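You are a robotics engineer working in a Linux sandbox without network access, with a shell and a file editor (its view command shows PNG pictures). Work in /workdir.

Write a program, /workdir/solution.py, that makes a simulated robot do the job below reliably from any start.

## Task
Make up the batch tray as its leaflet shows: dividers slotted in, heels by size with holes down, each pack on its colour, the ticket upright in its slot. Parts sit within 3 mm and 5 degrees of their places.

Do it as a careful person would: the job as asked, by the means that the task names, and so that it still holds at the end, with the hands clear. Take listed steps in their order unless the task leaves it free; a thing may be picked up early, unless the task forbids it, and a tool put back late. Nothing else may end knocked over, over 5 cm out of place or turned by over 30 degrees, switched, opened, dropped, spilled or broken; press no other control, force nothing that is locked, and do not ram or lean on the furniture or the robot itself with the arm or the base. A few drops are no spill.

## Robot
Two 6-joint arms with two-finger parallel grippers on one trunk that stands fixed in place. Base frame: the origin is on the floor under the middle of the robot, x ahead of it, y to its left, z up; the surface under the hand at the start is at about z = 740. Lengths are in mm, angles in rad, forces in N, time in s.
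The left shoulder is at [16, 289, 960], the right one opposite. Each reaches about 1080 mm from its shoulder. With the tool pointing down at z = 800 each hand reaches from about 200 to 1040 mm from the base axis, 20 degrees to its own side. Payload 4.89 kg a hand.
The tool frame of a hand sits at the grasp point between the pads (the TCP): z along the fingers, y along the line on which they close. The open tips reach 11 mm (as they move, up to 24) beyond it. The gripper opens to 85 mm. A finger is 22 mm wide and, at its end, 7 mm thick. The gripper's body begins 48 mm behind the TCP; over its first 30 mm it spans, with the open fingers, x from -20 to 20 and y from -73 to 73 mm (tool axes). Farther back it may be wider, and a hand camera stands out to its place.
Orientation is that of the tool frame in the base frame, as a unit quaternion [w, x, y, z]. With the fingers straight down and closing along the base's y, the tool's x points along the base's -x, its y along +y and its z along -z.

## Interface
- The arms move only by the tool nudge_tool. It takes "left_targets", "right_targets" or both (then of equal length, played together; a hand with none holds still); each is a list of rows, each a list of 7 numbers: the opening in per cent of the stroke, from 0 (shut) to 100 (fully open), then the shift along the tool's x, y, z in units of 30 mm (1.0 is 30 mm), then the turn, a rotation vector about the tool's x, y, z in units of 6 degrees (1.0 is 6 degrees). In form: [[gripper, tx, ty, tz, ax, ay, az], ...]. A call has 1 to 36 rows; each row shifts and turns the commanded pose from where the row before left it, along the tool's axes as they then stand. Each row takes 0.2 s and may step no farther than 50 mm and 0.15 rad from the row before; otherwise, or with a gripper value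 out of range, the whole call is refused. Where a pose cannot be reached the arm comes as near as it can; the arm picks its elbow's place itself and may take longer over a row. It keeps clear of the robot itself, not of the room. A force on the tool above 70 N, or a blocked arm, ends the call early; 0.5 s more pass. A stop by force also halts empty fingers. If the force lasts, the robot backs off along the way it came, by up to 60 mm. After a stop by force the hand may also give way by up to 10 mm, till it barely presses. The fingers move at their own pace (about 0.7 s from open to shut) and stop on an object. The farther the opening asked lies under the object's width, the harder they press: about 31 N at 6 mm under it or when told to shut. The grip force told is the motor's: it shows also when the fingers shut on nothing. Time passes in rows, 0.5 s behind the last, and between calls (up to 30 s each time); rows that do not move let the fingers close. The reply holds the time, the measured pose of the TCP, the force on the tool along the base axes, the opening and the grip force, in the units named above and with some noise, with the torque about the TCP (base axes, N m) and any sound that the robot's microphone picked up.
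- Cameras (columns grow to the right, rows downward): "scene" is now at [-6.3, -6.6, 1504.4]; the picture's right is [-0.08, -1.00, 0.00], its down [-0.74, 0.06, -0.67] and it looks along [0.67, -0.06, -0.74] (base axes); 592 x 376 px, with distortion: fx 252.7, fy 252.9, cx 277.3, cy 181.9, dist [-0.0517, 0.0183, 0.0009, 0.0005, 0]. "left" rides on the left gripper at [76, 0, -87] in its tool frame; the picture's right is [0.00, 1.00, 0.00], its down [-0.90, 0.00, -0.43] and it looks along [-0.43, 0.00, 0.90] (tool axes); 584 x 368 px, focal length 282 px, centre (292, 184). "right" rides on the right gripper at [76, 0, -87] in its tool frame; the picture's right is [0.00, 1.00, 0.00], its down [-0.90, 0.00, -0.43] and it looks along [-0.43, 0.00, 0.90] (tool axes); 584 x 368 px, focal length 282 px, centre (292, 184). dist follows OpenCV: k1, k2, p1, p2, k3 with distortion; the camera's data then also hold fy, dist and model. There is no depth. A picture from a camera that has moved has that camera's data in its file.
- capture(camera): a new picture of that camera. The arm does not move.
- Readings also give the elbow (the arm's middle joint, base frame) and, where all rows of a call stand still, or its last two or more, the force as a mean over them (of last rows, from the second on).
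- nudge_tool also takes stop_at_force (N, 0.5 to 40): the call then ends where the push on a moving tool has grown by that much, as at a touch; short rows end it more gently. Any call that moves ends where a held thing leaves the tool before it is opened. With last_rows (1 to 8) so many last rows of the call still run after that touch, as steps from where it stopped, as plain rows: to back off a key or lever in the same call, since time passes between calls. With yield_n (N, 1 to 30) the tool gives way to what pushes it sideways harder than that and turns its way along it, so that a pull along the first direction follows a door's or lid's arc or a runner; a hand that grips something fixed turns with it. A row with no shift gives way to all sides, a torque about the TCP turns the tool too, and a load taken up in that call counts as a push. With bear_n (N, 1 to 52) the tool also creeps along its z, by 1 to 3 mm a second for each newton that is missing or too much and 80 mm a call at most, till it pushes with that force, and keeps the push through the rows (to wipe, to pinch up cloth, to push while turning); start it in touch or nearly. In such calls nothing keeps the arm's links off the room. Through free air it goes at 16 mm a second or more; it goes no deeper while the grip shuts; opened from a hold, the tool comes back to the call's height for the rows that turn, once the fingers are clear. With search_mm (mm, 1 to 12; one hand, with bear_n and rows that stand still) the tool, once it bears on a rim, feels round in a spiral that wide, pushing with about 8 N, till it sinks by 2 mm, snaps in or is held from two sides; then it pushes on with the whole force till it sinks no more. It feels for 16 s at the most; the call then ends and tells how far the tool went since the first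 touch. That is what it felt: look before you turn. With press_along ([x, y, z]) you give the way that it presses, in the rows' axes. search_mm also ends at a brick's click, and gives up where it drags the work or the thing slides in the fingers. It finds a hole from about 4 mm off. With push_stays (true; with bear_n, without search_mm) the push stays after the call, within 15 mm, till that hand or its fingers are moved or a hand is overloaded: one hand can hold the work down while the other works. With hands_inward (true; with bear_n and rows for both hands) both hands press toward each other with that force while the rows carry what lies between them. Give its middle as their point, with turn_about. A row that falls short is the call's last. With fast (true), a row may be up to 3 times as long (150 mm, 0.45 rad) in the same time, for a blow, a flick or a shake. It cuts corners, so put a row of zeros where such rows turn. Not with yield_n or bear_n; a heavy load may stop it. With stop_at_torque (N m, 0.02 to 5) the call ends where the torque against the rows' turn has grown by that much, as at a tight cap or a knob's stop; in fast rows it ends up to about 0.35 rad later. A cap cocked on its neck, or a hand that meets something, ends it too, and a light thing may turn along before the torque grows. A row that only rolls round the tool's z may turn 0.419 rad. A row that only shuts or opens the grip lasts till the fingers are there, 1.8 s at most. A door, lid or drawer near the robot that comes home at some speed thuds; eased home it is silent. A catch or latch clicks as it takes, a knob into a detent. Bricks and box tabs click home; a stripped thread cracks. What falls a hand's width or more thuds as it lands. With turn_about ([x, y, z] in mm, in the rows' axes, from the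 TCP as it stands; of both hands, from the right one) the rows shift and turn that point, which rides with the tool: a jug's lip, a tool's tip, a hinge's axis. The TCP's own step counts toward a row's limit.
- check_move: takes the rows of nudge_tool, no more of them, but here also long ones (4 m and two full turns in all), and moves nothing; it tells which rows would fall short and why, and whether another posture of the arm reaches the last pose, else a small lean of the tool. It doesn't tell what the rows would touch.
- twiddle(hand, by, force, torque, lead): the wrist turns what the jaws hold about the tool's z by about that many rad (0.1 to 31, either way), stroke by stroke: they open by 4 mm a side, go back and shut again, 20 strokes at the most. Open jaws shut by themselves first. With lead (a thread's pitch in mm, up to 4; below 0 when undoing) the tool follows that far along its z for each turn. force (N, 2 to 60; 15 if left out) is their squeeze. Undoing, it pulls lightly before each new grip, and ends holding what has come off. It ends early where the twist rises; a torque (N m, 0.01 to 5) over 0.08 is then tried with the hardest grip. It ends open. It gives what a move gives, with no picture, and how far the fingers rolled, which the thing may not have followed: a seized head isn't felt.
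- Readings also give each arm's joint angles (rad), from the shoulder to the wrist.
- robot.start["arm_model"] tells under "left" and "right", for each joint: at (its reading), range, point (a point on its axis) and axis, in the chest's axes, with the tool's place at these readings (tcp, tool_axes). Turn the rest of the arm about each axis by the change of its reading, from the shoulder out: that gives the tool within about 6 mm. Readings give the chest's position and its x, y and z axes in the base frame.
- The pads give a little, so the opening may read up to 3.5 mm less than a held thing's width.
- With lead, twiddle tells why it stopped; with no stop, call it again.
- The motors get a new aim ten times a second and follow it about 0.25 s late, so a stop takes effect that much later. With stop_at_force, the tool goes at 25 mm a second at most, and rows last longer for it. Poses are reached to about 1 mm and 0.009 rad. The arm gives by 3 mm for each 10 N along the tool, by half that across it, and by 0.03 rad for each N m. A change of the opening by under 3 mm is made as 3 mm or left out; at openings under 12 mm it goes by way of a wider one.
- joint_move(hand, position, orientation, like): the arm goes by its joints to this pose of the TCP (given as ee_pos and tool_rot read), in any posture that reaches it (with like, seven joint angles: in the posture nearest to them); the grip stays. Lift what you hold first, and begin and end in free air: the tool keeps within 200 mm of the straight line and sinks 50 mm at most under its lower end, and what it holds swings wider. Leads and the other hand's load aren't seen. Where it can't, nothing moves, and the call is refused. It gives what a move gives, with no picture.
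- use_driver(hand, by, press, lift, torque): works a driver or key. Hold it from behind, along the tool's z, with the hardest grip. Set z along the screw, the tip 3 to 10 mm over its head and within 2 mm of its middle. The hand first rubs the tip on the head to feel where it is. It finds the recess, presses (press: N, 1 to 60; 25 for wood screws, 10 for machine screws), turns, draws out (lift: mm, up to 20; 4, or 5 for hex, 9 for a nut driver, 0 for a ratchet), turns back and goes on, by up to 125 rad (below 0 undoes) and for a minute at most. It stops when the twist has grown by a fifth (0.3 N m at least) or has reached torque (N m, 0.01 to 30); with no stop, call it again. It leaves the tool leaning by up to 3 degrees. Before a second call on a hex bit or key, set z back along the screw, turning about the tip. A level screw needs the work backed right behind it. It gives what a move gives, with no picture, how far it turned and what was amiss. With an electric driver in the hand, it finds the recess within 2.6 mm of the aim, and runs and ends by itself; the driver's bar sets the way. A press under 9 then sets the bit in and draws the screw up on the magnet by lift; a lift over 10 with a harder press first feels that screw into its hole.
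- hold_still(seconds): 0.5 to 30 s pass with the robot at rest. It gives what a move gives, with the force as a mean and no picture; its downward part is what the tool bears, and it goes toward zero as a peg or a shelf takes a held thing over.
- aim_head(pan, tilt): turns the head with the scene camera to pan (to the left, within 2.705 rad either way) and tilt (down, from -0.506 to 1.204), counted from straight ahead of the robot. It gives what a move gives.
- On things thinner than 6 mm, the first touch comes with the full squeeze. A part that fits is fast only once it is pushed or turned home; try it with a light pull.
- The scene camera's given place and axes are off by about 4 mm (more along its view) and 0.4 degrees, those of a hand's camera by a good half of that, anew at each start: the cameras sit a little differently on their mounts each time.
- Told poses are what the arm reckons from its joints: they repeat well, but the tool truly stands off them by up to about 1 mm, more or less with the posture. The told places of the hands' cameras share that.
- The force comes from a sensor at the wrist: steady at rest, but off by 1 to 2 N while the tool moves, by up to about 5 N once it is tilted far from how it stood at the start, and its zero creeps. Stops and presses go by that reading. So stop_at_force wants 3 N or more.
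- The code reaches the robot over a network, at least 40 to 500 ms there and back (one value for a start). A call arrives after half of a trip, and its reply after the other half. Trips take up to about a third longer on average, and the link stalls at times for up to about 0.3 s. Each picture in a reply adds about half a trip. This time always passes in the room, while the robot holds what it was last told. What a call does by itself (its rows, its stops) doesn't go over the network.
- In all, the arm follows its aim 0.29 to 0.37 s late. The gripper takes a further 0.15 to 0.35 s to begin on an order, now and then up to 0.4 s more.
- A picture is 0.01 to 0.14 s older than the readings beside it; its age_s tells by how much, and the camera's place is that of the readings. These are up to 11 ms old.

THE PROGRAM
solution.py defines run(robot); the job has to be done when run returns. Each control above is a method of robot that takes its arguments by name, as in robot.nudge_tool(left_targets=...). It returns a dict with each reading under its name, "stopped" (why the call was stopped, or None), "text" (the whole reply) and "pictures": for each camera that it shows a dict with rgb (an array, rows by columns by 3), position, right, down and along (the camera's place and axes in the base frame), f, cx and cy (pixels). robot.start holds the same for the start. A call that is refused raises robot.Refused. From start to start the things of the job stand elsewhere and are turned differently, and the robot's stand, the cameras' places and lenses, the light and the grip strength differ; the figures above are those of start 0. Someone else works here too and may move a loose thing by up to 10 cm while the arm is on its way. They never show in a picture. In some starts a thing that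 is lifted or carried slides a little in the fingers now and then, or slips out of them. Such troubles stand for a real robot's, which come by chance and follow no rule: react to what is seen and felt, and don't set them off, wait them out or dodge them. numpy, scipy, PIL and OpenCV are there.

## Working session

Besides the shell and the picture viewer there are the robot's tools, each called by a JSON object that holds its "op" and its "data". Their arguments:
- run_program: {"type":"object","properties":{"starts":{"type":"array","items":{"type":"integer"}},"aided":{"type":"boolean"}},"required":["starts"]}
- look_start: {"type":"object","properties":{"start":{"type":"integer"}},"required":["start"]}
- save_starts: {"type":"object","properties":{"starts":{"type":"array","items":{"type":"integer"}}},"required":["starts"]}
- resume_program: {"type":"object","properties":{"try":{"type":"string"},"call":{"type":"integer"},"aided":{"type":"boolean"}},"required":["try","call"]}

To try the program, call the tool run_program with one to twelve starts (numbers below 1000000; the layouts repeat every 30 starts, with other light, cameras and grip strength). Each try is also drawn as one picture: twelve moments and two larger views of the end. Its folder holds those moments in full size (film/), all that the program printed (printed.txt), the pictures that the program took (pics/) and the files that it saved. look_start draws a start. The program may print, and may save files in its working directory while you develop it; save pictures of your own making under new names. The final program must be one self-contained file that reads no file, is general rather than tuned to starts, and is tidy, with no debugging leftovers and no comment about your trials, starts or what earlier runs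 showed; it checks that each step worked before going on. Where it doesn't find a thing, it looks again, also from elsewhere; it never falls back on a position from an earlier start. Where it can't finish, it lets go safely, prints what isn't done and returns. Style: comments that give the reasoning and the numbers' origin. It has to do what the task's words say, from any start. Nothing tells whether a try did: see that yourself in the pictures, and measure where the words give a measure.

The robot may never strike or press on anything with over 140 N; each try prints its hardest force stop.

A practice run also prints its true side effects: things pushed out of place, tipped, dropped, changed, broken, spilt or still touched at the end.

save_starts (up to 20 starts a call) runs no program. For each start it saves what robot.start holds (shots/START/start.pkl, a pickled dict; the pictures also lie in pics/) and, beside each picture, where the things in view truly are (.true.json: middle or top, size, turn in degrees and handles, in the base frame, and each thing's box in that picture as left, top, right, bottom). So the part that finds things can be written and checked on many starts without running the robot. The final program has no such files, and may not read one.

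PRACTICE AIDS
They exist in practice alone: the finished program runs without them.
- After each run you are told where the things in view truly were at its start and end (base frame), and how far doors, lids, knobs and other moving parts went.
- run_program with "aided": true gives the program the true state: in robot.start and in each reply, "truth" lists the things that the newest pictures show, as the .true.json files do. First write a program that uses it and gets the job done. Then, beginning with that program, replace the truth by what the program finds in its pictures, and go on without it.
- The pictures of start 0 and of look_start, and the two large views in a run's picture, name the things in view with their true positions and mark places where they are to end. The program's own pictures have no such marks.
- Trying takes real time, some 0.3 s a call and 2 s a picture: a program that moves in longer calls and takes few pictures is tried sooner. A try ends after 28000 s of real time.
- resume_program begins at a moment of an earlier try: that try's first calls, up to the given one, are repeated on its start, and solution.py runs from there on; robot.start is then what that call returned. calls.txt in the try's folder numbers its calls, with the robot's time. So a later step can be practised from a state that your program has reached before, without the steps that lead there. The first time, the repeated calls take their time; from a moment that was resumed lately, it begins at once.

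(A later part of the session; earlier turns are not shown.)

```bash
cd /workdir && cat > /tmp/s60.txt <<'E'
3010 705 -58 -90, 620 -21 -90, 620 62 -89, 620 -141 -89, 696 61 -90, 698 -20 -89, 698 -139 -90, 776 -21 -89, 775 61 -89, 776 -139 -90, 737 -58 -90, 698 20 0, 660 -58 -90, 698 -62 0, 830 -138 90
3011 644 69 -89, 559 105 -89, 557 187 -89, 559 -15 -90, 635 187 -89, 636 107 -91, 637 -14 -89, 715 105 -91, 715 188 -89, 715 -12 -90, 676 69 -89, 636 146 1, 598 68 -89, 637 64 1, 769 -13 -89
3012 690 13 -89, 606 48 -89, 602 130 -89, 605 -71 -89, 681 131 -90, 682 50 -87, 683 -70 -90, 761 50 -88, 759 132 -89, 763 -68 -89, 722 13 -89, 682 90 1, 644 12 -89, 683 9 1, 817 -67 -89
3013 632 -42 -93, 549 1 -94, 554 83 -94, 541 -118 -93, 632 79 -93, 627 -4 -94, 619 -123 -94, 705 -9 -93, 710 72 -93, 697 -127 -93, 664 -43 -93, 630 37 -3, 586 -39 -93, 625 -45 -3, 752 -130 -93
3014 639 45 -89, 553 80 -89, 551 161 -88, 556 -40 -88, 629 163 -88, 631 81 -91, 632 -38 -89, 707 165 -89, 710 83 -86, 712 -36 -89, 671 45 -89, 630 122 1, 593 43 -89, 632 40 1, 766 -35 -89
3015 716 -66 -79, 626 -46 -79, 610 36 -79, 647 -162 -79, 687 50 -82, 703 -31 -78, 724 -149 -78, 764 64 -80, 778 -17 -80, 801 -134 -79, 747 -60 -79, 695 9 11, 671 -74 -79, 710 -71 11, 854 -123 101
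3016 697 -8 -88, 611 26 -87, 608 107 -88, 614 -94 -88, 686 111 -88, 688 29 -88, 693 -90 -88, 766 32 -88, 763 114 -87, 771 -86 -88, 729 -6 -88, 687 70 2, 651 -9 -88, 690 -12 2, 826 -85 -88
3017 670 78 2, 553 -11 2, 635 -7 2, 754 -5 2, 551 68 2, 634 69 2, 753 74 1, 632 147 0, 549 145 2, 749 152 1, 669 110 2, 592 69 -88, 671 32 2, 674 71 -88, 748 206 -178
3018 695 -3 -89, 610 32 -89, 608 116 -89, 611 -86 -89, 687 117 -89, 687 35 -89, 689 -85 -90, 766 35 -89, 765 116 -89, 766 -83 -90, 727 -2 -89, 687 75 1, 649 -3 -89, 688 -7 1, 822 -83 -89
3019 778 47 -100, 700 100 -100, 714 180 -100, 678 -19 -100, 791 165 -100, 776 84 -99, 755 -34 -99, 853 71 -101, 868 152 -100, 832 -47 -100, 809 42 -100, 785 126 -10, 732 55 -100, 770 45 -10, 887 -56 -100
E
python3 dev/score.py /tmp/s60.txt | head -10; cat runs/060_start3010/printed.txt; ls runs/060_start3010; head -130 runs/060_start3010/calls.txt | cut -c1-170 | sed -n 20,130p
```

```text
3010 | yaw+0.00: worst 2.0 mm (m) 1.0 deg | yaw+0.30: worst 1.6 mm (s) 0.7 deg [0.5 1.6 0.7 1.4 1.1 1.1 0.4 0.5 0.8 0.2 0.4 1.  0.  1.4]
3011 | yaw+0.00: worst 2.6 mm (T) 2.0 deg | yaw-0.50: worst 1.7 mm (l) 1.5 deg [0.4 1.  1.5 1.3 1.3 1.2 1.7 1.2 0.8 0.3 1.  0.6 0.9 1.3]
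3012 | yaw+0.00: worst 1.7 mm (s) 2.0 deg | yaw-0.10: worst 1.7 mm (s) 2.1 deg [1.7 1.3 1.5 0.9 0.4 1.6 1.3 1.1 0.7 0.5 0.9 0.3 0.1 0.7]
3013 | yaw+0.00: worst 2.3 mm (grey) 1.0 deg | yaw-0.50: worst 1.8 mm (m) 0.5 deg [1.  1.1 1.3 1.8 0.7 1.1 0.4 0.5 1.5 1.  0.8 0.2 0.6 1.5]
3014 | yaw+0.00: worst 1.8 mm (s) 3.0 deg | yaw+0.30: worst 2.1 mm (white) 2.7 deg [0.2 1.1 1.1 0.9 0.8 2.1 0.6 1.  0.7 0.7 0.9 1.  0.8 0.9]
3015 | yaw+0.00: worst 1.4 mm (s) 3.0 deg | yaw-0.40: worst 1.1 mm (white) 2.6 deg [0.8 0.9 0.6 0.4 0.7 1.1 0.1 1.1 0.5 0.5 0.4 0.5 0.3 0.6]
3016 | yaw+0.00: worst 1.5 mm (red) 1.0 deg | yaw+0.25: worst 1.5 mm (grey) 0.8 deg [0.5 0.8 1.5 0.8 0.6 0.3 0.5 0.4 1.2 0.7 0.3 0.8 0.3 0.9]
3017 | yaw+0.00: worst 1.6 mm (l) 2.0 deg | yaw-0.30: worst 1.4 mm (l) 1.7 deg [0.8 1.2 0.7 0.6 1.2 1.  1.4 0.4 1.  0.1 0.4 0.4 0.2 0.7]
3018 | yaw+0.00: worst 1.6 mm (l) 1.0 deg | yaw-0.30: worst 1.5 mm (red) 0.7 deg [1.1 1.2 0.  1.2 1.2 0.1 0.5 1.  1.5 0.6 0.1 0.6 0.1 1.1]
3019 | yaw+0.00: worst 2.4 mm (white) 1.0 deg | yaw-0.15: worst 2.2 mm (white) 1.2 deg [1.8 1.6 1.9 1.1 1.8 2.2 1.4 0.9 1.6 0.8 1.  0.7 0.8 0.5]
The long divider did not go in.
Trying again, as the part has left the fingers.
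The tray is made up, and every part was seen in its place.
calls.txt
film
film.png
pics
printed.txt
solution.py
20 42.9 s nudge_tool
21 43.3 s capture
22 47.3 s nudge_tool
23 47.7 s capture
24 70.0 s nudge_tool
25 70.3 s capture
26 74.2 s nudge_tool
27 74.6 s capture
28 77.8 s nudge_tool
29 78.3 s capture
30 83.0 s nudge_tool
31 83.4 s capture
32 85.6 s nudge_tool
33 89.8 s nudge_tool
34 92.0 s nudge_tool
35 93.9 s nudge_tool
36 98.7 s nudge_tool
37 99.0 s capture
38 101.1 s nudge_tool
39 105.1 s nudge_tool
40 107.9 s nudge_tool
41 110.8 s nudge_tool
42 112.4 s nudge_tool
43 114.4 s nudge_tool
44 119.3 s nudge_tool
45 120.5 s nudge_tool
46 124.8 s nudge_tool
47 126.8 s nudge_tool
48 128.6 s nudge_tool
49 130.6 s nudge_tool
50 134.2 s nudge_tool
51 134.6 s capture
52 138.4 s nudge_tool
53 138.9 s capture
54 142.7 s nudge_tool
55 143.1 s capture
56 148.1 s nudge_tool
57 148.5 s capture
58 150.5 s nudge_tool
59 155.1 s nudge_tool
60 157.2 s nudge_tool
61 159.0 s nudge_tool
62 163.8 s nudge_tool
63 164.2 s capture
64 166.2 s nudge_tool
65 170.2 s nudge_tool
66 172.8 s nudge_tool
67 175.8 s nudge_tool
68 178.9 s nudge_tool
69 180.9 s nudge_tool
70 182.7 s nudge_tool
71 184.7 s nudge_tool
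72 185.1 s capture
73 189.2 s nudge_tool
74 189.6 s capture
75 192.2 s nudge_tool
76 196.8 s nudge_tool
77 199.0 s nudge_tool
78 200.8 s nudge_tool
79 205.2 s nudge_tool
80 205.6 s capture
81 207.7 s nudge_tool
82 211.5 s nudge_tool
83 214.1 s nudge_tool
84 217.1 s nudge_tool
85 220.2 s nudge_tool
86 222.2 s nudge_tool
87 223.8 s nudge_tool
88 225.8 s nudge_tool
89 226.3 s capture
90 230.4 s nudge_tool
91 230.8 s capture
92 232.9 s nudge_tool
93 237.5 s nudge_tool
94 239.5 s nudge_tool
95 241.3 s nudge_tool
96 243.8 s nudge_tool
97 244.2 s capture
98 246.4 s nudge_tool
99 250.2 s nudge_tool
100 252.8 s nudge_tool
101 256.0 s nudge_tool
102 258.9 s nudge_tool
103 260.9 s nudge_tool
104 262.7 s nudge_tool
105 264.7 s nudge_tool
106 265.1 s capture
107 267.6 s nudge_tool
108 268.0 s capture
109 270.0 s nudge_tool
110 274.6 s nudge_tool
111 276.8 s nudge_tool
112 278.6 s nudge_tool
113 281.4 s nudge_tool
114 281.8 s capture
115 284.0 s nudge_tool
116 287.8 s nudge_tool
117 290.2 s nudge_tool
118 293.2 s nudge_tool
119 296.3 s nudge_tool
120 298.3 s nudge_tool
121 299.9 s nudge_tool
122 301.9 s nudge_tool
123 302.4 s capture
124 305.9 s nudge_tool
125 306.3 s capture
126 308.4 s nudge_tool
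127 312.8 s nudge_tool
128 315.4 s nudge_tool
129 317.2 s nudge_tool
130 321.4 s nudge_tool
```

View /workdir/runs/060_start3010/film.png

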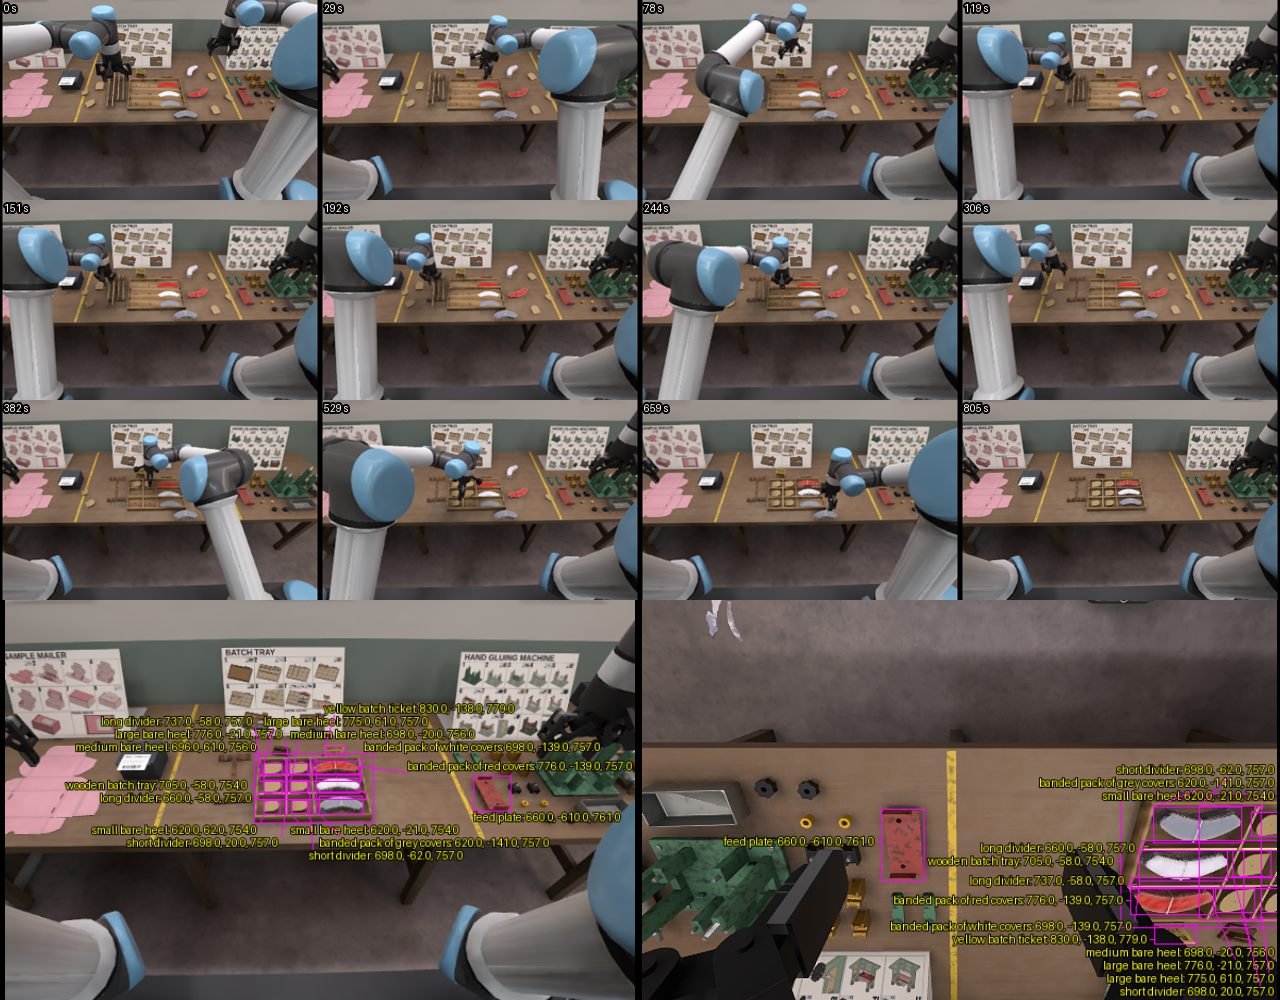

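```bash
cd /workdir && sed -n 1000,1480p solution.py
```

```text
        for points in known:
            view.paint(mask, points, 1, margin=4)
        # The drawings on the leaflets have the same colours, but they are islands.
        _, labels, boxes, _ = cv2.connectedComponentsWithStats(cv2.erode(mask & view.free, np.ones((3, 3))))
        return ((labels > 0) & (boxes[labels, 4] > 5000)).astype(np.uint8)

    def inland(self, points):
        """How far behind the bench's front edge points lie."""
        return apply(inverse(self.edge), points)[..., 0]

    def doubt(self, pose, points):
        """The share of the points that may be in a strange thing."""
        points = apply(pose, points)
        return float(np.mean(self.depths(points) > np.maximum(0, BENCH + 1 - points[:, 2])))


class Part:
    def __init__(self, kind):
        self.kind = kind
        self.pose = None        # while it is in a hand or has to be looked for
        self.near = None        # a point near which to look for it
        self.home = None        # where it last stood in its holder or lay on the bench
        self.missed = None      # where the hand that came to take it has just failed to see it
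        self.shunned = []       # tool poses at which the hand met something on the way to it
        self.slides = 0         # how often it has been slid since it was last lifted
        self.ruled_out = []     # points round which it was looked for in vain

    def lose(self, near):
        self.pose, self.near = None, near


class Scene:
    """What is known of the things on the bench."""

    def __init__(self, tray):
        self.tray, self.rack, self.stand, self.surroundings = tray, None, None, None
        kinds = 2 * list(DIVIDERS.values()) + 2 * HEELS + PACKS + [TICKET]
        self.parts = [Part(kind) for kind in kinds]

    def over_tray(self, pose):
        x, y = (inverse(self.tray) @ pose)[:2, 3]
        return abs(x) < INSIDE[0] + WALL and -INSIDE[1] - WALL < y < TICKET_SLOT[1] + 4

    def known(self, without=None):
        return [part for part in self.parts if part.pose is not None and part is not without]

    def contents(self):
        return [part for part in self.known() if self.over_tray(part.pose)]

    def tray_model(self, dividers=True):
        return tray_model([(part.kind, inverse(self.tray) @ part.pose) for part in self.contents()], dividers)

    def move_tray(self, tray):
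        for part in self.contents():
            part.pose = tray @ inverse(self.tray) @ part.pose
        self.tray = tray

    def settle(self, part, pose):
        """Note where a part is. If it stands as it did at first, its holder is there too."""
        part.pose, part.ruled_out = pose, []
        if is_level(pose) and abs(pose[2, 3] - BENCH - part.kind.rest) < 1 and not self.over_tray(pose):
            part.home = pose
            if part.kind is TICKET:
                self.stand = raised(pose, -TICKET_IN_STAND)

    def tops(self, without=None):
        """The upper outlines of all known things but one."""
        x, y = INSIDE
        tray = [(rectangle(x, y), FLOOR), (rectangle(38.5, 7) + TICKET_SLOT, RIM)]
        for way in (1, -1):
            tray += [(rectangle(WALL / 2, y + WALL) + (way * (x + WALL / 2), 0), RIM),
                     (rectangle(x, WALL / 2) + (0, way * (y + WALL / 2)), RIM)]
            tray += [(rectangle(*RIB[::-1]) + (slot, way * y), RIM) for slot in SHORT_SLOTS]
            tray += [(rectangle(*RIB) + (way * x, slot), RIM) for slot in LONG_SLOTS]
        rack = [(rectangle(12, 55) + (95, 0), 15), (rectangle(12, 55) - (95, 0), 15), (rectangle(83, 8), 5)]
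        stand = [(rectangle(30, 20), 8), (rectangle(22, 7), 22)]
        tops = [apply(pose, at_height(*shape)) for pose, shapes in ((self.tray, tray), (self.rack, rack), (self.stand, stand))
                if pose is not None for shape in shapes]
        for part in self.known(without):
            heights = np.linspace(part.kind.height, 0, 1 if is_level(part.pose) else 8)
            tops += [apply(part.pose, at_height(part.kind.outline, z)) for z in heights]
        return tops

    def relief(self, without=None):
        return Relief().draw(self.tops(without))

    def resting_places(self, part):
        """Level spots with room all round, on the bench or on the tray's floor, where a part can wait."""
        if part.kind is TICKET:
            return []
        relief, outline = self.relief(without=part), grown(part.kind.outline, 5.0)
        ring = along(np.r_[outline, outline[:1]], 3.0)[0]
        room = at_height(np.r_[ring, ring / 2], 0)
        columns = HEEL_COLUMNS + (0, 45, PACK_COLUMN, 119) + tuple(way * x for x in range(220, 420, 45) for way in (1, -1))
        places = []
        for x, y, yaw in itertools.product(columns, (-78, 0, 78, 195), np.arange(0, 360, 45) * DEG):
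            pose = self.tray @ flat(x, y, 0, yaw)
            points = apply(pose, room)
            ground = relief.depths(points)
            if (np.ptp(ground) < 0.5 and ground.max() < FLOOR + 0.5 and self.surroundings.inland(points).min() > 10
                    and not self.surroundings.doubt(pose, room)):
                places.append(raised(pose, ground.max()))
        return places

    # ---- finding parts in pictures

    def best_sighting(self, part, views, poses, **options):
        """The best fit from those starting poses that is no other part and no drawing on a leaflet."""
        kind = part.kind
        taken = [(other.pose @ other.kind.middle)[:3, 3] for other in self.known(without=part)]
        siblings = [other for other in HEELS + PACKS if other.family == kind.family and other is not kind]
        relief = self.relief(without=part)
        screen = relief if options.get("spread") in (TUMBLED, ON_EDGE) else None
        options = {"least": 0.5, **options}
        fits = [fit(views, kind.model(pose).among(screen), pose, **options) for pose in poses]
        for score, pose in by_score(fits):
            middle = (pose @ kind.middle)[:3, 3]
            if (score > 0 and all(np.linalg.norm(middle - point) > 9 for point in taken)
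                    and all(np.linalg.norm((middle - point)[:2]) > 10 for point in part.ruled_out)
                    and np.mean(relief.depths(apply(pose, kind.body)) > 4) < 0.6
                    and (kind.model(pose) is not TICKET.upright or stands_yellow(views, pose))
                    and not (self.surroundings and self.surroundings.doubt(pose, kind.body) > 0.6)
                    and all(fit(views, other.model(pose).among(screen), pose, **options)[0] < score for other in siblings)):
                return score, pose
        return 0.0, None

    def sighting(self, part, views, poses, **options):
        """A divider's long edges fit anywhere along it and any way round, so its ends and notches get a second round."""
        kind = part.kind
        score, pose = self.best_sighting(part, views, poses, **options)
        if not (score and kind.family == "divider"):
            return score, pose
        turns = [(0, 0, 0), (0, 0, np.pi)] + [(np.pi, 0, 0), (0, np.pi, 0)] * (kind.model(pose) is not kind.upright)
        poses = [pose @ kind.middle @ frame((x, 0, 0), turn) @ inverse(kind.middle) for x in range(-60, 61, 5) for turn in turns]
        return self.best_sighting(part, views, poses, **options)

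    def find_upright(self, part, sweep):
        """Look for a part that stands on the bench or in its holder as at first, or on the tray's floor."""
        kind, views = part.kind, sweep.views
        if kind is TICKET:
            spots = [spot for spot in yellow_spots(views, [kind.rest + 32]) if sweep.covers(spot)]
            # It is the same on both faces, so half a turn covers all ways for it to stand.
            edges = sweep.likeliest(kind.upright, frame((0, 0, BENCH + kind.rest)), np.arange(-180, 0, 6) * DEG, count=60)
            poses = [pose for pose in edges if any(distance(pose, frame(spot)) < 45 for spot in spots)]
            poses += [flat(x, y, BENCH + kind.rest, yaw * DEG) for x, y, _ in spots for yaw in range(-165, 0, 30)]
            poses.append(self.tray @ PLACES[TICKET][0])
            score, pose = self.best_sighting(part, views, poses, spread=STANDING, reaches=(12, 8, 5, 3, 2, 1))
            return score, kind.straightened(pose) if score else None
        yaws, poses = np.arange(0, 2 * np.pi, YAW_STEP[kind.family]), []
        for z in {0, kind.rest, FLOOR}:
            poses += [pose for pose in sweep.likeliest(kind.upright, frame((0, 0, BENCH + z)), yaws, count=14)
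                      if z in ((FLOOR,) if self.over_tray(pose) else (0, kind.rest))]
        return self.sighting(part, views, poses)

    def find_tumbled(self, part, sweep):
        """Look for a part that has fallen, and may lie aslant on other things."""
        kind, views, relief = part.kind, sweep.views, self.relief(without=part)

        def possible(pose):
            """It can neither be sunk in other things nor float over them."""
            depths = relief.depths(apply(pose, kind.body))
            return np.mean(depths > 7) < 0.3 and depths.max() > -9

        def swept(turns, model=None):
            poses, yaws = [], np.arange(0, 2 * np.pi, YAW_STEP[kind.family])
            for turn, height in itertools.product(turns, range(1, int(RIM) + 1, 9)):
                stance = turn @ inverse(kind.middle)
                stance = raised(stance, BENCH + height - apply(stance, kind.body)[:, 2].min())
                likely = sweep.likeliest(model or kind.model(turn), stance, yaws, count=20, most_points=45)
                poses += itertools.islice(filter(possible, likely), 4)
            return poses

        def best_of(poses, spread):
            # One picture, or one long edge, can be matched by a piece of wall. The ticket has its colour to tell it.
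            return self.sighting(part, views, poses, spread=spread, reaches=(6, 4, 3, 2, 1, 1),
                                 least=0.7 if kind.family == "divider" else 0.5, times=1 if kind is TICKET else 2)

        def rolled(*rolls):     # a divider is too long to slope much along its length
            return [pitched(pitch * DEG) @ frame(turn=(roll * DEG, 0, 0)) for pitch in (0, -3, 3, -6, 6, -10, 10) for roll in rolls]

        def tilted(*tilts):     # some 25 degrees apart
            return [frame(turn=tilt * DEG * np.array([np.cos(way), np.sin(way), 0])) for tilt in tilts
                    for way in np.linspace(0, 2 * np.pi, 1 if tilt == 0 else 16 if 35 < tilt < 140 else 8, endpoint=False)]

        if kind is TICKET:
            poses = yellow_cards(views, [spot for spot in yellow_spots(views, range(2, 60, 7)) if sweep.covers(spot)])
            # Flat on the bench it can be burnt out to white by a glare, but there its outline is plain.
            poses += [card @ TICKET_ON_CARD
                      for card in sweep.likeliest(CARD.upright, frame((0, 0, BENCH)), np.arange(0, 180, 8) * DEG, count=8)]
            score, pose = best_of(list(filter(possible, poses)), TUMBLED)
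            return score, top_up(views, pose) if score else None
        if kind.family == "divider":
            return by_score([best_of(swept(rolled(0)), ON_EDGE),
                             best_of(swept(rolled(90, -90, 50, -50, 130, -130)), TUMBLED)])[0]
        found = [best_of(swept(tilted(0, 15, 30, 48)), TUMBLED)]
        if kind.all_round and found[0][0] < CERTAIN:
            found.append(best_of(swept(tilted(22, 36, 51, 66, 84, 104, 126, 148, 171), kind.all_round), TUMBLED))
        return by_score(found)[0]

# --------------------------------------------------------------------------------- planning

HOVER = 75.0        # from this far over its grasp a part lies in the middle of the hand's picture
RELEASE = 2.0       # the fingers open this much beyond a part's width to let it go
MOST_FALL = 9.0     # where the fingers do not fit beside a heel or pack, it may be let go this far up
MOST_SLANT = 58 * DEG       # beyond this the gripper's body comes down to the bench
RELAY_POINT = (580.0, 0.0, 930.0)       # between the arms, 160 mm over the tray
RELAY_GAP = 55.0    # along a divider that both hands hold; their linkages are 40 mm wide
# To scoop the fallen ticket up, the open fingers come at 45 degrees and this far below their grasp: the
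# upper one then passes 7 mm over it, and the lower one 5 mm under its overhanging top.
SCOOP_OPENING, SCOOP_DROP = 42, 34.0


@functools.cache
def hand_points(opening):
    """Points all over the fingers, the gripper and its camera."""
    return np.concatenate([np.linspace(a, b, 12) for body in finger_bodies(opening) + HAND_BODIES
                           for a, b in itertools.combinations(body, 2)])


def tool_at(tips, yaw, width, lean=0.0, roll=0.0):
    """The tool's pose with the middle between its finger tips at that point."""
    return flat(*tips, yaw) @ frame(turn=(roll, 0, 0)) @ pitched(lean) @ DOWN @ frame((0, 0, -tip_reach(width)))


def hovering(tool):
    """Straight back along the fingers, which costs no reach when they lean outward."""
    return tool @ frame((0, 0, -HOVER))


def scooping(card, grasp):
    """The tool's pose with the fallen ticket in its grasp, once that is tipped up about its foot."""
    return card @ TICKET_ON_CARD @ frame(turn=(-np.pi / 4, 0, 0)) @ grasp.take


# take and hold are the tool's pose in the part's frame before and after the fingers shut; gap is the
# least room between the open fingers and the part.
Grasp = collections.namedtuple("Grasp", "price take hold width gap")
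Plan = collections.namedtuple("Plan", "price hand grasp goal")
Relay = collections.namedtuple("Relay", "price hand grasp goal onward")


def by_price(options):
    return sorted(options, key=lambda option: option[0])


def pack_section(kind, x):
    """Middle, direction and width of a pack's arc at x."""
    ring = along(np.r_[kind.outline, kind.outline[:1]], 0.25)[0]
    yaw = -np.arcsin(x / 125.0)     # the radius of its middle line
    on_line = ring[np.abs(apply(inverse(flat(x, 0, 0, yaw)), at_height(ring, 0))[:, 0]) < 0.3]
    near, far = on_line[on_line[:, 1].argmin()], on_line[on_line[:, 1].argmax()]
    return *(near + far) / 2, yaw, np.linalg.norm(far - near)


def grip_spots(kind, lifting):
    """Where a part can be gripped: x, y, the direction of the pads, width, top, depth and price."""
    if kind.family == "heel":
        length, width, height = HEEL_SIZE[kind.name]
        x = HEEL_WIDEST * length - 2        # the straight flanks lie in front of the widest place
        # A heel is widest at its top, so 7 mm of it are enough, and the fingers stay out of its cell.
        return [(x, 0, 0, width, height + HEEL_SLOPE * x, 7, 0),
                (0, 0, np.pi / 2, length, height - HEEL_SLOPE * length / 2, 5, 8)]
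    if kind.family == "pack":
        # Held off its middle, it swings down by 20 degrees once it is lifted.
        return [(*pack_section(kind, x), PACK_HEIGHT, 7, abs(x) / 1.5) for x in ((0,) if lifting else (0, -28, 28))]
    if kind.family == "divider":
        # Clear of the notches, and of the long dividers that a short one crosses.
        xs = (-12, 22, -46, 56, -105, 100, -145, 145) if kind.name == "long" else (0, -16, 16, -64, 64, -102, 102)
        return [(x, 0, 0, DIVIDER_THICKNESS, DIVIDER_HEIGHT, 15, abs(x - xs[0]) / 4) for x in xs]
    # As deep as leaves the finger tips 13 mm over its slot.
    return [(x, 0, 0, TICKET_SIZE[1], TICKET_SIZE[2], 26, abs(x) / 5) for x in (0, -18, 18)]


@functools.cache
def grasps(kind, lifting=True):
    """The ways to take a part, the plainest first.

    A lean about the line on which the fingers close gains reach and leaves the pads upright. A roll
    across it is for what cannot be reached otherwise: one finger then stands higher than the other.
    """
    found = []
    rolls = [0] if kind.family == "divider" else range(-20, 21, 4)
    spots = [spot + (3.0,) for spot in grip_spots(kind, lifting)]
    if kind.family in ("heel", "pack"):     # for tight places: less deep, and with less room beside the part
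        spots += [(*spot[:5], 4, spot[6] + 16, 1.5) for spot in grip_spots(kind, lifting)]
    for spot, flip, lean, roll in itertools.product(spots, (0, np.pi), range(-42, 43, 7), rolls):
        x, y, yaw, width, top, depth, price, gap = spot
        price += abs(lean) / 3 + abs(roll) * 2
        lean, roll = lean * DEG, roll * DEG
        step = width / 2 * np.sin(abs(roll))
        z = max(top - depth - step, 1 + 11 * np.sin(abs(lean)) + step + 7 * np.sin(abs(roll)))
        if kind is TICKET:
            # The pads tip the ticket to their own slant, over the edge of its stand's 30 mm foot.
            hold = tool_at((x, y, z), yaw + flip, width, lean)
            edge = frame((0, -15 * np.sign(roll), -kind.rest))
            take = edge @ frame(turn=(roll, 0, 0)) @ inverse(edge) @ hold
            found.append(Grasp(price, take, hold, width, 8 + (top + kind.rest) * np.sin(abs(roll))))
        elif z + step < top - 3.5:
            take = tool_at((x, y, z), yaw + flip, width, lean, roll)
            # A pack gives more on its bulging side than on its hollow one, and so moves that way in the grip.
            hold = frame((0, -1.1, 0)) @ take if kind.family == "pack" else take
            found.append(Grasp(price, take, hold, width, gap + step))
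    return by_price(found)


def edge_grasps(kind, side):
    """The ways to take a divider by its two long edges when its side +y or -y is up."""
    lying, found = kind.middle @ frame(turn=(-side * np.pi / 2, 0, 0)), []
    xs = np.linspace(-1, 1, 19) * (kind.half_length - 10)
    for x, flip, lean, beyond in itertools.product(xs, (0, np.pi), (0, -12, 12, -24, 24), (3, -0.3, -1.3)):
        z = -DIVIDER_THICKNESS / 2 - beyond + 11 * np.sin(abs(lean) * DEG)
        hold = lying @ tool_at((x, 0, z), flip, DIVIDER_HEIGHT, lean * DEG)
        found.append(Grasp(abs(x) / 15 + abs(lean) / 2 + 2 * (3 - beyond), hold, hold, DIVIDER_HEIGHT, 2.5))
    return by_price(found)


def heel_top(kind):
    return frame((0, 0, HEEL_SIZE[kind.name][2]), (0, -np.arctan(HEEL_SLOPE), 0))


def holes_up(kind):
    """The pose of a heel that rests on its top, against the ground under it."""
    return frame(turn=(np.pi, 0, 0)) @ inverse(heel_top(kind))


def tipped(kind, grasp, angle):
    """A heel tipped up over the edge of its underside, so that the hand in that grasp stands more upright."""
    axis = np.cross((0, 0, 1), grasp.hold[:3, 2]) + 1e-9
    turn = frame(turn=angle * axis / np.linalg.norm(axis))
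    edge = kind.body[apply(turn, kind.body)[:, 2].argmin()]
    return frame(edge) @ turn @ frame(-edge)


@functools.cache
def all_round_grasps(kind):
    """The ways to take a heel that has turned over: across it, along it or by its faces."""
    length, width, height = HEEL_SIZE[kind.name]
    found = []
    for (price, yaw, span), flip, lean, shallow in itertools.product(
            ((0, 0, width - 1), (8, 90, length - 1)), (0, 180), np.arange(-110, 111, 5) * DEG, (0, 5)):
        # Leaning fingers go on past the middle, so that the pads lie over it.
        tips = (-8 * np.sin(lean), 0, 1.5 + shallow + 11 * abs(np.sin(lean)))
        found.append((price + shallow + 10 * abs(lean), flat(0, 0, 0, (yaw + flip) * DEG) @ tool_at(tips, 0, span, lean), span))
    for yaw, roll in itertools.product(np.arange(0, 360, 15) * DEG, (1, -1)):
        # The pads meet the wedge where it is thickest under them.
        reach = apply(flat(0, 0, 0, yaw), corners((-11, 11), (-6 * roll, -width / 2 * roll), (0,)))
        span = height + HEEL_SLOPE * reach[:, 0].max()
        found.append((6, flat(0, 0, 0, yaw) @ tool_at((0, -6 * roll, span / 2), 0, span, roll=roll * np.pi / 2), span))
    return by_price(Grasp(price, *2 * [inverse(holes_up(kind)) @ tool], span, 3.0) for price, tool, span in found)


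def scoop_grasps():
    """The ways to take the fallen ticket.

    The fingers aim 16 mm deep, which keeps the lower one off the bench. The ticket clings to that one
    where it was first touched, some 8 mm from its top, and its foot slides away by the rest.
    """
    _, width, height = TICKET_SIZE
    return [Grasp(abs(x) / 5 + abs(lean) / 3, *(tool_at((x, 0, height - depth), flip, width, lean * DEG) for depth in (16, 8)), width, 0)
            for x, flip, lean in itertools.product((0, -18, 18), (0, np.pi), range(-28, 29, 7))]


def presses(kind, pose):
    """The ways to set the finger tips on a part's top to slide it: apart if it lies level, or else together."""
    if kind.family == "heel":
        spots, yaws, opening = [(0, heel_top(kind))], (0, 180), HEEL_SIZE[kind.name][1] - 20
    else:
        spots, yaws, opening = [(0, frame((0, 0, kind.height)))], range(0, 360, 45), 26
        if not is_level(pose):
            # Pressed at its lowest place, it does not drag along what it rests on.
            rim = at_height(grown(kind.outline, -4.0), kind.height)
            heights = apply(pose, rim)[:, 2]
            lowest = rim[heights < heights.min() + 1.5].mean(0)
            spots = [(20 * (1 - share), frame(lowest * (share, share, 1))) for share in (1, 0.7, 0.35, 0)]
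    opening, found = opening * is_level(pose), []
    tips = corners((-11, 11), (-opening / 2 - 7, opening / 2 + 7), (tip_reach(opening),))
    for (price, top), yaw, lean in itertools.product(spots, yaws, range(-42, 43, 7)):
        tool = tool_at((0, 0, 0), yaw * DEG, opening, lean * DEG)
        if not is_level(pose):
            tool = inverse(pose @ top) @ flat(*(pose @ top)[:3, 3], yaw_of(pose)) @ tool
        # The fingers touch with whatever of their tips comes first.
        ends = apply(tool, tips)
        hold = top @ frame(-ends[ends[:, 2] < ends[:, 2].min() + 0.8].mean(0)) @ tool
        found.append(Grasp(price + abs(lean) / 3, hold, hold, opening, 0))
    return by_price(found)


class Planner:
    """Chooses hand and grasp for one part among the things as they now stand. Prices are about in mm of error risked."""

    def __init__(self, scene, part):
        self.scene, self.part, self.kind = scene, part, part.kind
        self.relief = scene.relief(without=part)

    def fits(self, tool, opening):
        return self.relief.lift_needed(tool, hand_points(round(opening))) <= 0.5

    def opening(self, grasp, tool):
        """The widest opening, up to 6 mm a side more than needed, from which the fingers shut on the part alone."""
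        widths = [grasp.width + 1] + [min(STROKE, grasp.width + 2 * (grasp.gap + spare)) for spare in (0, 2, 4, 6)]
        free = list(itertools.takewhile(lambda width: self.fits(tool, width), widths))[1:]
        return min(free[::-1], key=lambda width: self.doubt(tool, width), default=None)

    def doubt(self, tool, opening):
        return self.scene.surroundings.doubt(tool, hand_points(round(opening))[::2])

    def fall(self, grasp, tool):
        return max(0.0, self.relief.lift_needed(tool, hand_points(round(grasp.width + RELEASE))))

    def risk(self, tool, opening):
        """The price of perhaps meeting a strange thing, or whatever stopped the hand before."""
        misses = [offset(tool, shunned) / np.repeat([15, 15 * DEG], 3) for shunned in self.part.shunned]
        return 200 * np.sqrt(self.doubt(tool, opening)) + sum(30 * np.exp(-miss @ miss) for miss in misses)

    def strain(self, hand, *tools, spare=0.0):
        """Short reaches and a wrist far from its stops leave room for corrections."""
        price = 0.0
        for tool in tools:
            if tool[2, 2] > -np.cos(MOST_SLANT) or not (posture := Posture(hand, tool)).possible(spare):
                return np.inf
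            # The wrist's housing stands out by some 70 mm, and has to stay over the tray.
            if posture.knuckle[2] < BENCH + RIM + 77 and self.scene.surroundings.inland(posture.knuckle) > -70:
                return np.inf
            price = max(price, posture.stretch / 300 + abs(posture.roll) / 2)
        return price

    def price_to_take(self, hand, grasp, pose):
        tool = pose @ grasp.take
        price = grasp.price + self.strain(hand, tool, hovering(tool))
        opening = self.opening(grasp, tool) if price < np.inf else None
        return price + self.risk(tool, opening) if opening else np.inf

    def price_to_put(self, hand, grasp, goal):
        tool = goal @ grasp.hold
        # In the tray the goal is still to be corrected by sight and touch, and is reached from over the rim.
        price = (self.strain(hand, tool, raised(tool, RIM + clearance(self.kind)), spare=4)
                 if self.scene.over_tray(goal) else self.strain(hand, tool, hovering(tool)))
        if price < np.inf:
            fall = self.fall(grasp, tool)
            most = MOST_FALL if self.kind.family in ("heel", "pack") else 0.5
            price += fall + self.risk(tool, grasp.width) if fall <= most else np.inf
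        return price

    def onward(self, hand, grasp, goals, paid=0.0, limit=np.inf):
        """The cheapest of goals, a list of (price, pose), for a hand that holds the part; None if none is under limit."""
        best = None
        for price, goal in by_price(goals):
            if paid + price >= limit:
                break
            price += paid + self.price_to_put(hand, grasp, goal)
            if price < limit:
                best, limit = Plan(price, hand, grasp, goal), price
        return best

    def cheapest(self, choices, goals_for):
        """The cheapest plan with one of those grasps and one of the goals that go with it, or None."""
        best, limit = None, np.inf
        for grasp, hand in itertools.product(choices, HANDS):
            if grasp.price < limit and (paid := self.price_to_take(hand, grasp, self.part.pose)) < limit:
                best = self.onward(hand, grasp, goals_for(grasp), paid, limit) or best
                limit = best.price if best else limit
        return best

    def move(self, goals):
        """The cheapest way for one hand to take the part to one of goals, or None."""
        return self.cheapest(grasps(self.kind), lambda grasp: goals)

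    def righting(self):
        """For a heel that has turned over: a move that stands it on an edge, from where it settles on its underside.

        It would balance at 72 degrees. From holes up, the hand has to lean by 55 degrees one way and then
        the other; where there is no room for that, the heel is first laid in the open as it is.
        """
        kind, choices = self.kind, all_round_grasps(self.kind)
        places = [place for place in self.scene.resting_places(self.part) if not self.scene.over_tray(place)]
        leaning = [grasp for grasp in choices
                   if grasp.hold[2, 2] < np.cos(62 * DEG) and (holes_up(kind) @ grasp.hold)[2, 2] < -np.cos(MOST_SLANT)]
        in_the_open = [(20 + min(self.price_to_take(hand, grasp, pose) for grasp in leaning for hand in HANDS), pose)
                       for pose in (place @ holes_up(kind) for place in places)]

        def goals_for(grasp):
```

```bash
cd /workdir && cat dev/pic.py; for s in 3010 3011; do ls runs/060_start$s/pics | grep png | tail -12 | tr '\n' ' '; echo; done
```

```text
exec(open('/workdir/dev/lib.py').read())
# usage: pic.py out scale run:call run:call ...
out,sc=sys.argv[1],float(sys.argv[2]); ims=[]; cache={}
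for a in sys.argv[3:]:
    r,k=a.split(':'); r=glob.glob(f'/workdir/runs/{r}')[0]
    V=cache.setdefault(r,None) or loadrun(r); cache[r]=V
    v=V[int(k)] if int(k)>0 else list(V.values())[int(k)]
    im=cv2.resize(np.ascontiguousarray(v.rgb[...,::-1]),None,fx=sc,fy=sc,interpolation=cv2.INTER_CUBIC)
    cv2.putText(im,a+' '+v.hand,(3,14),0,.5,(0,255,0),1); ims.append(im)
n=2 if len(ims)<=4 else 3
n=min(n,len(ims))
while len(ims)%n: ims.append(ims[0]*0)
cv2.imwrite(out,np.vstack([np.hstack(ims[i:i+n]) for i in range(0,len(ims),n)]))
336_right.png 338_right.png 340_right.png 350_right.png 352_right.png 362_right.png 364_right.png 371_right.png 381_right.png 383_right.png 385_right.png 387_right.png 
244_right.png 251_right.png 257_right.png 259_right.png 266_right.png 272_right.png 276_left.png 282_left.png 292_left.png 294_left.png 296_left.png 298_left.png 
```

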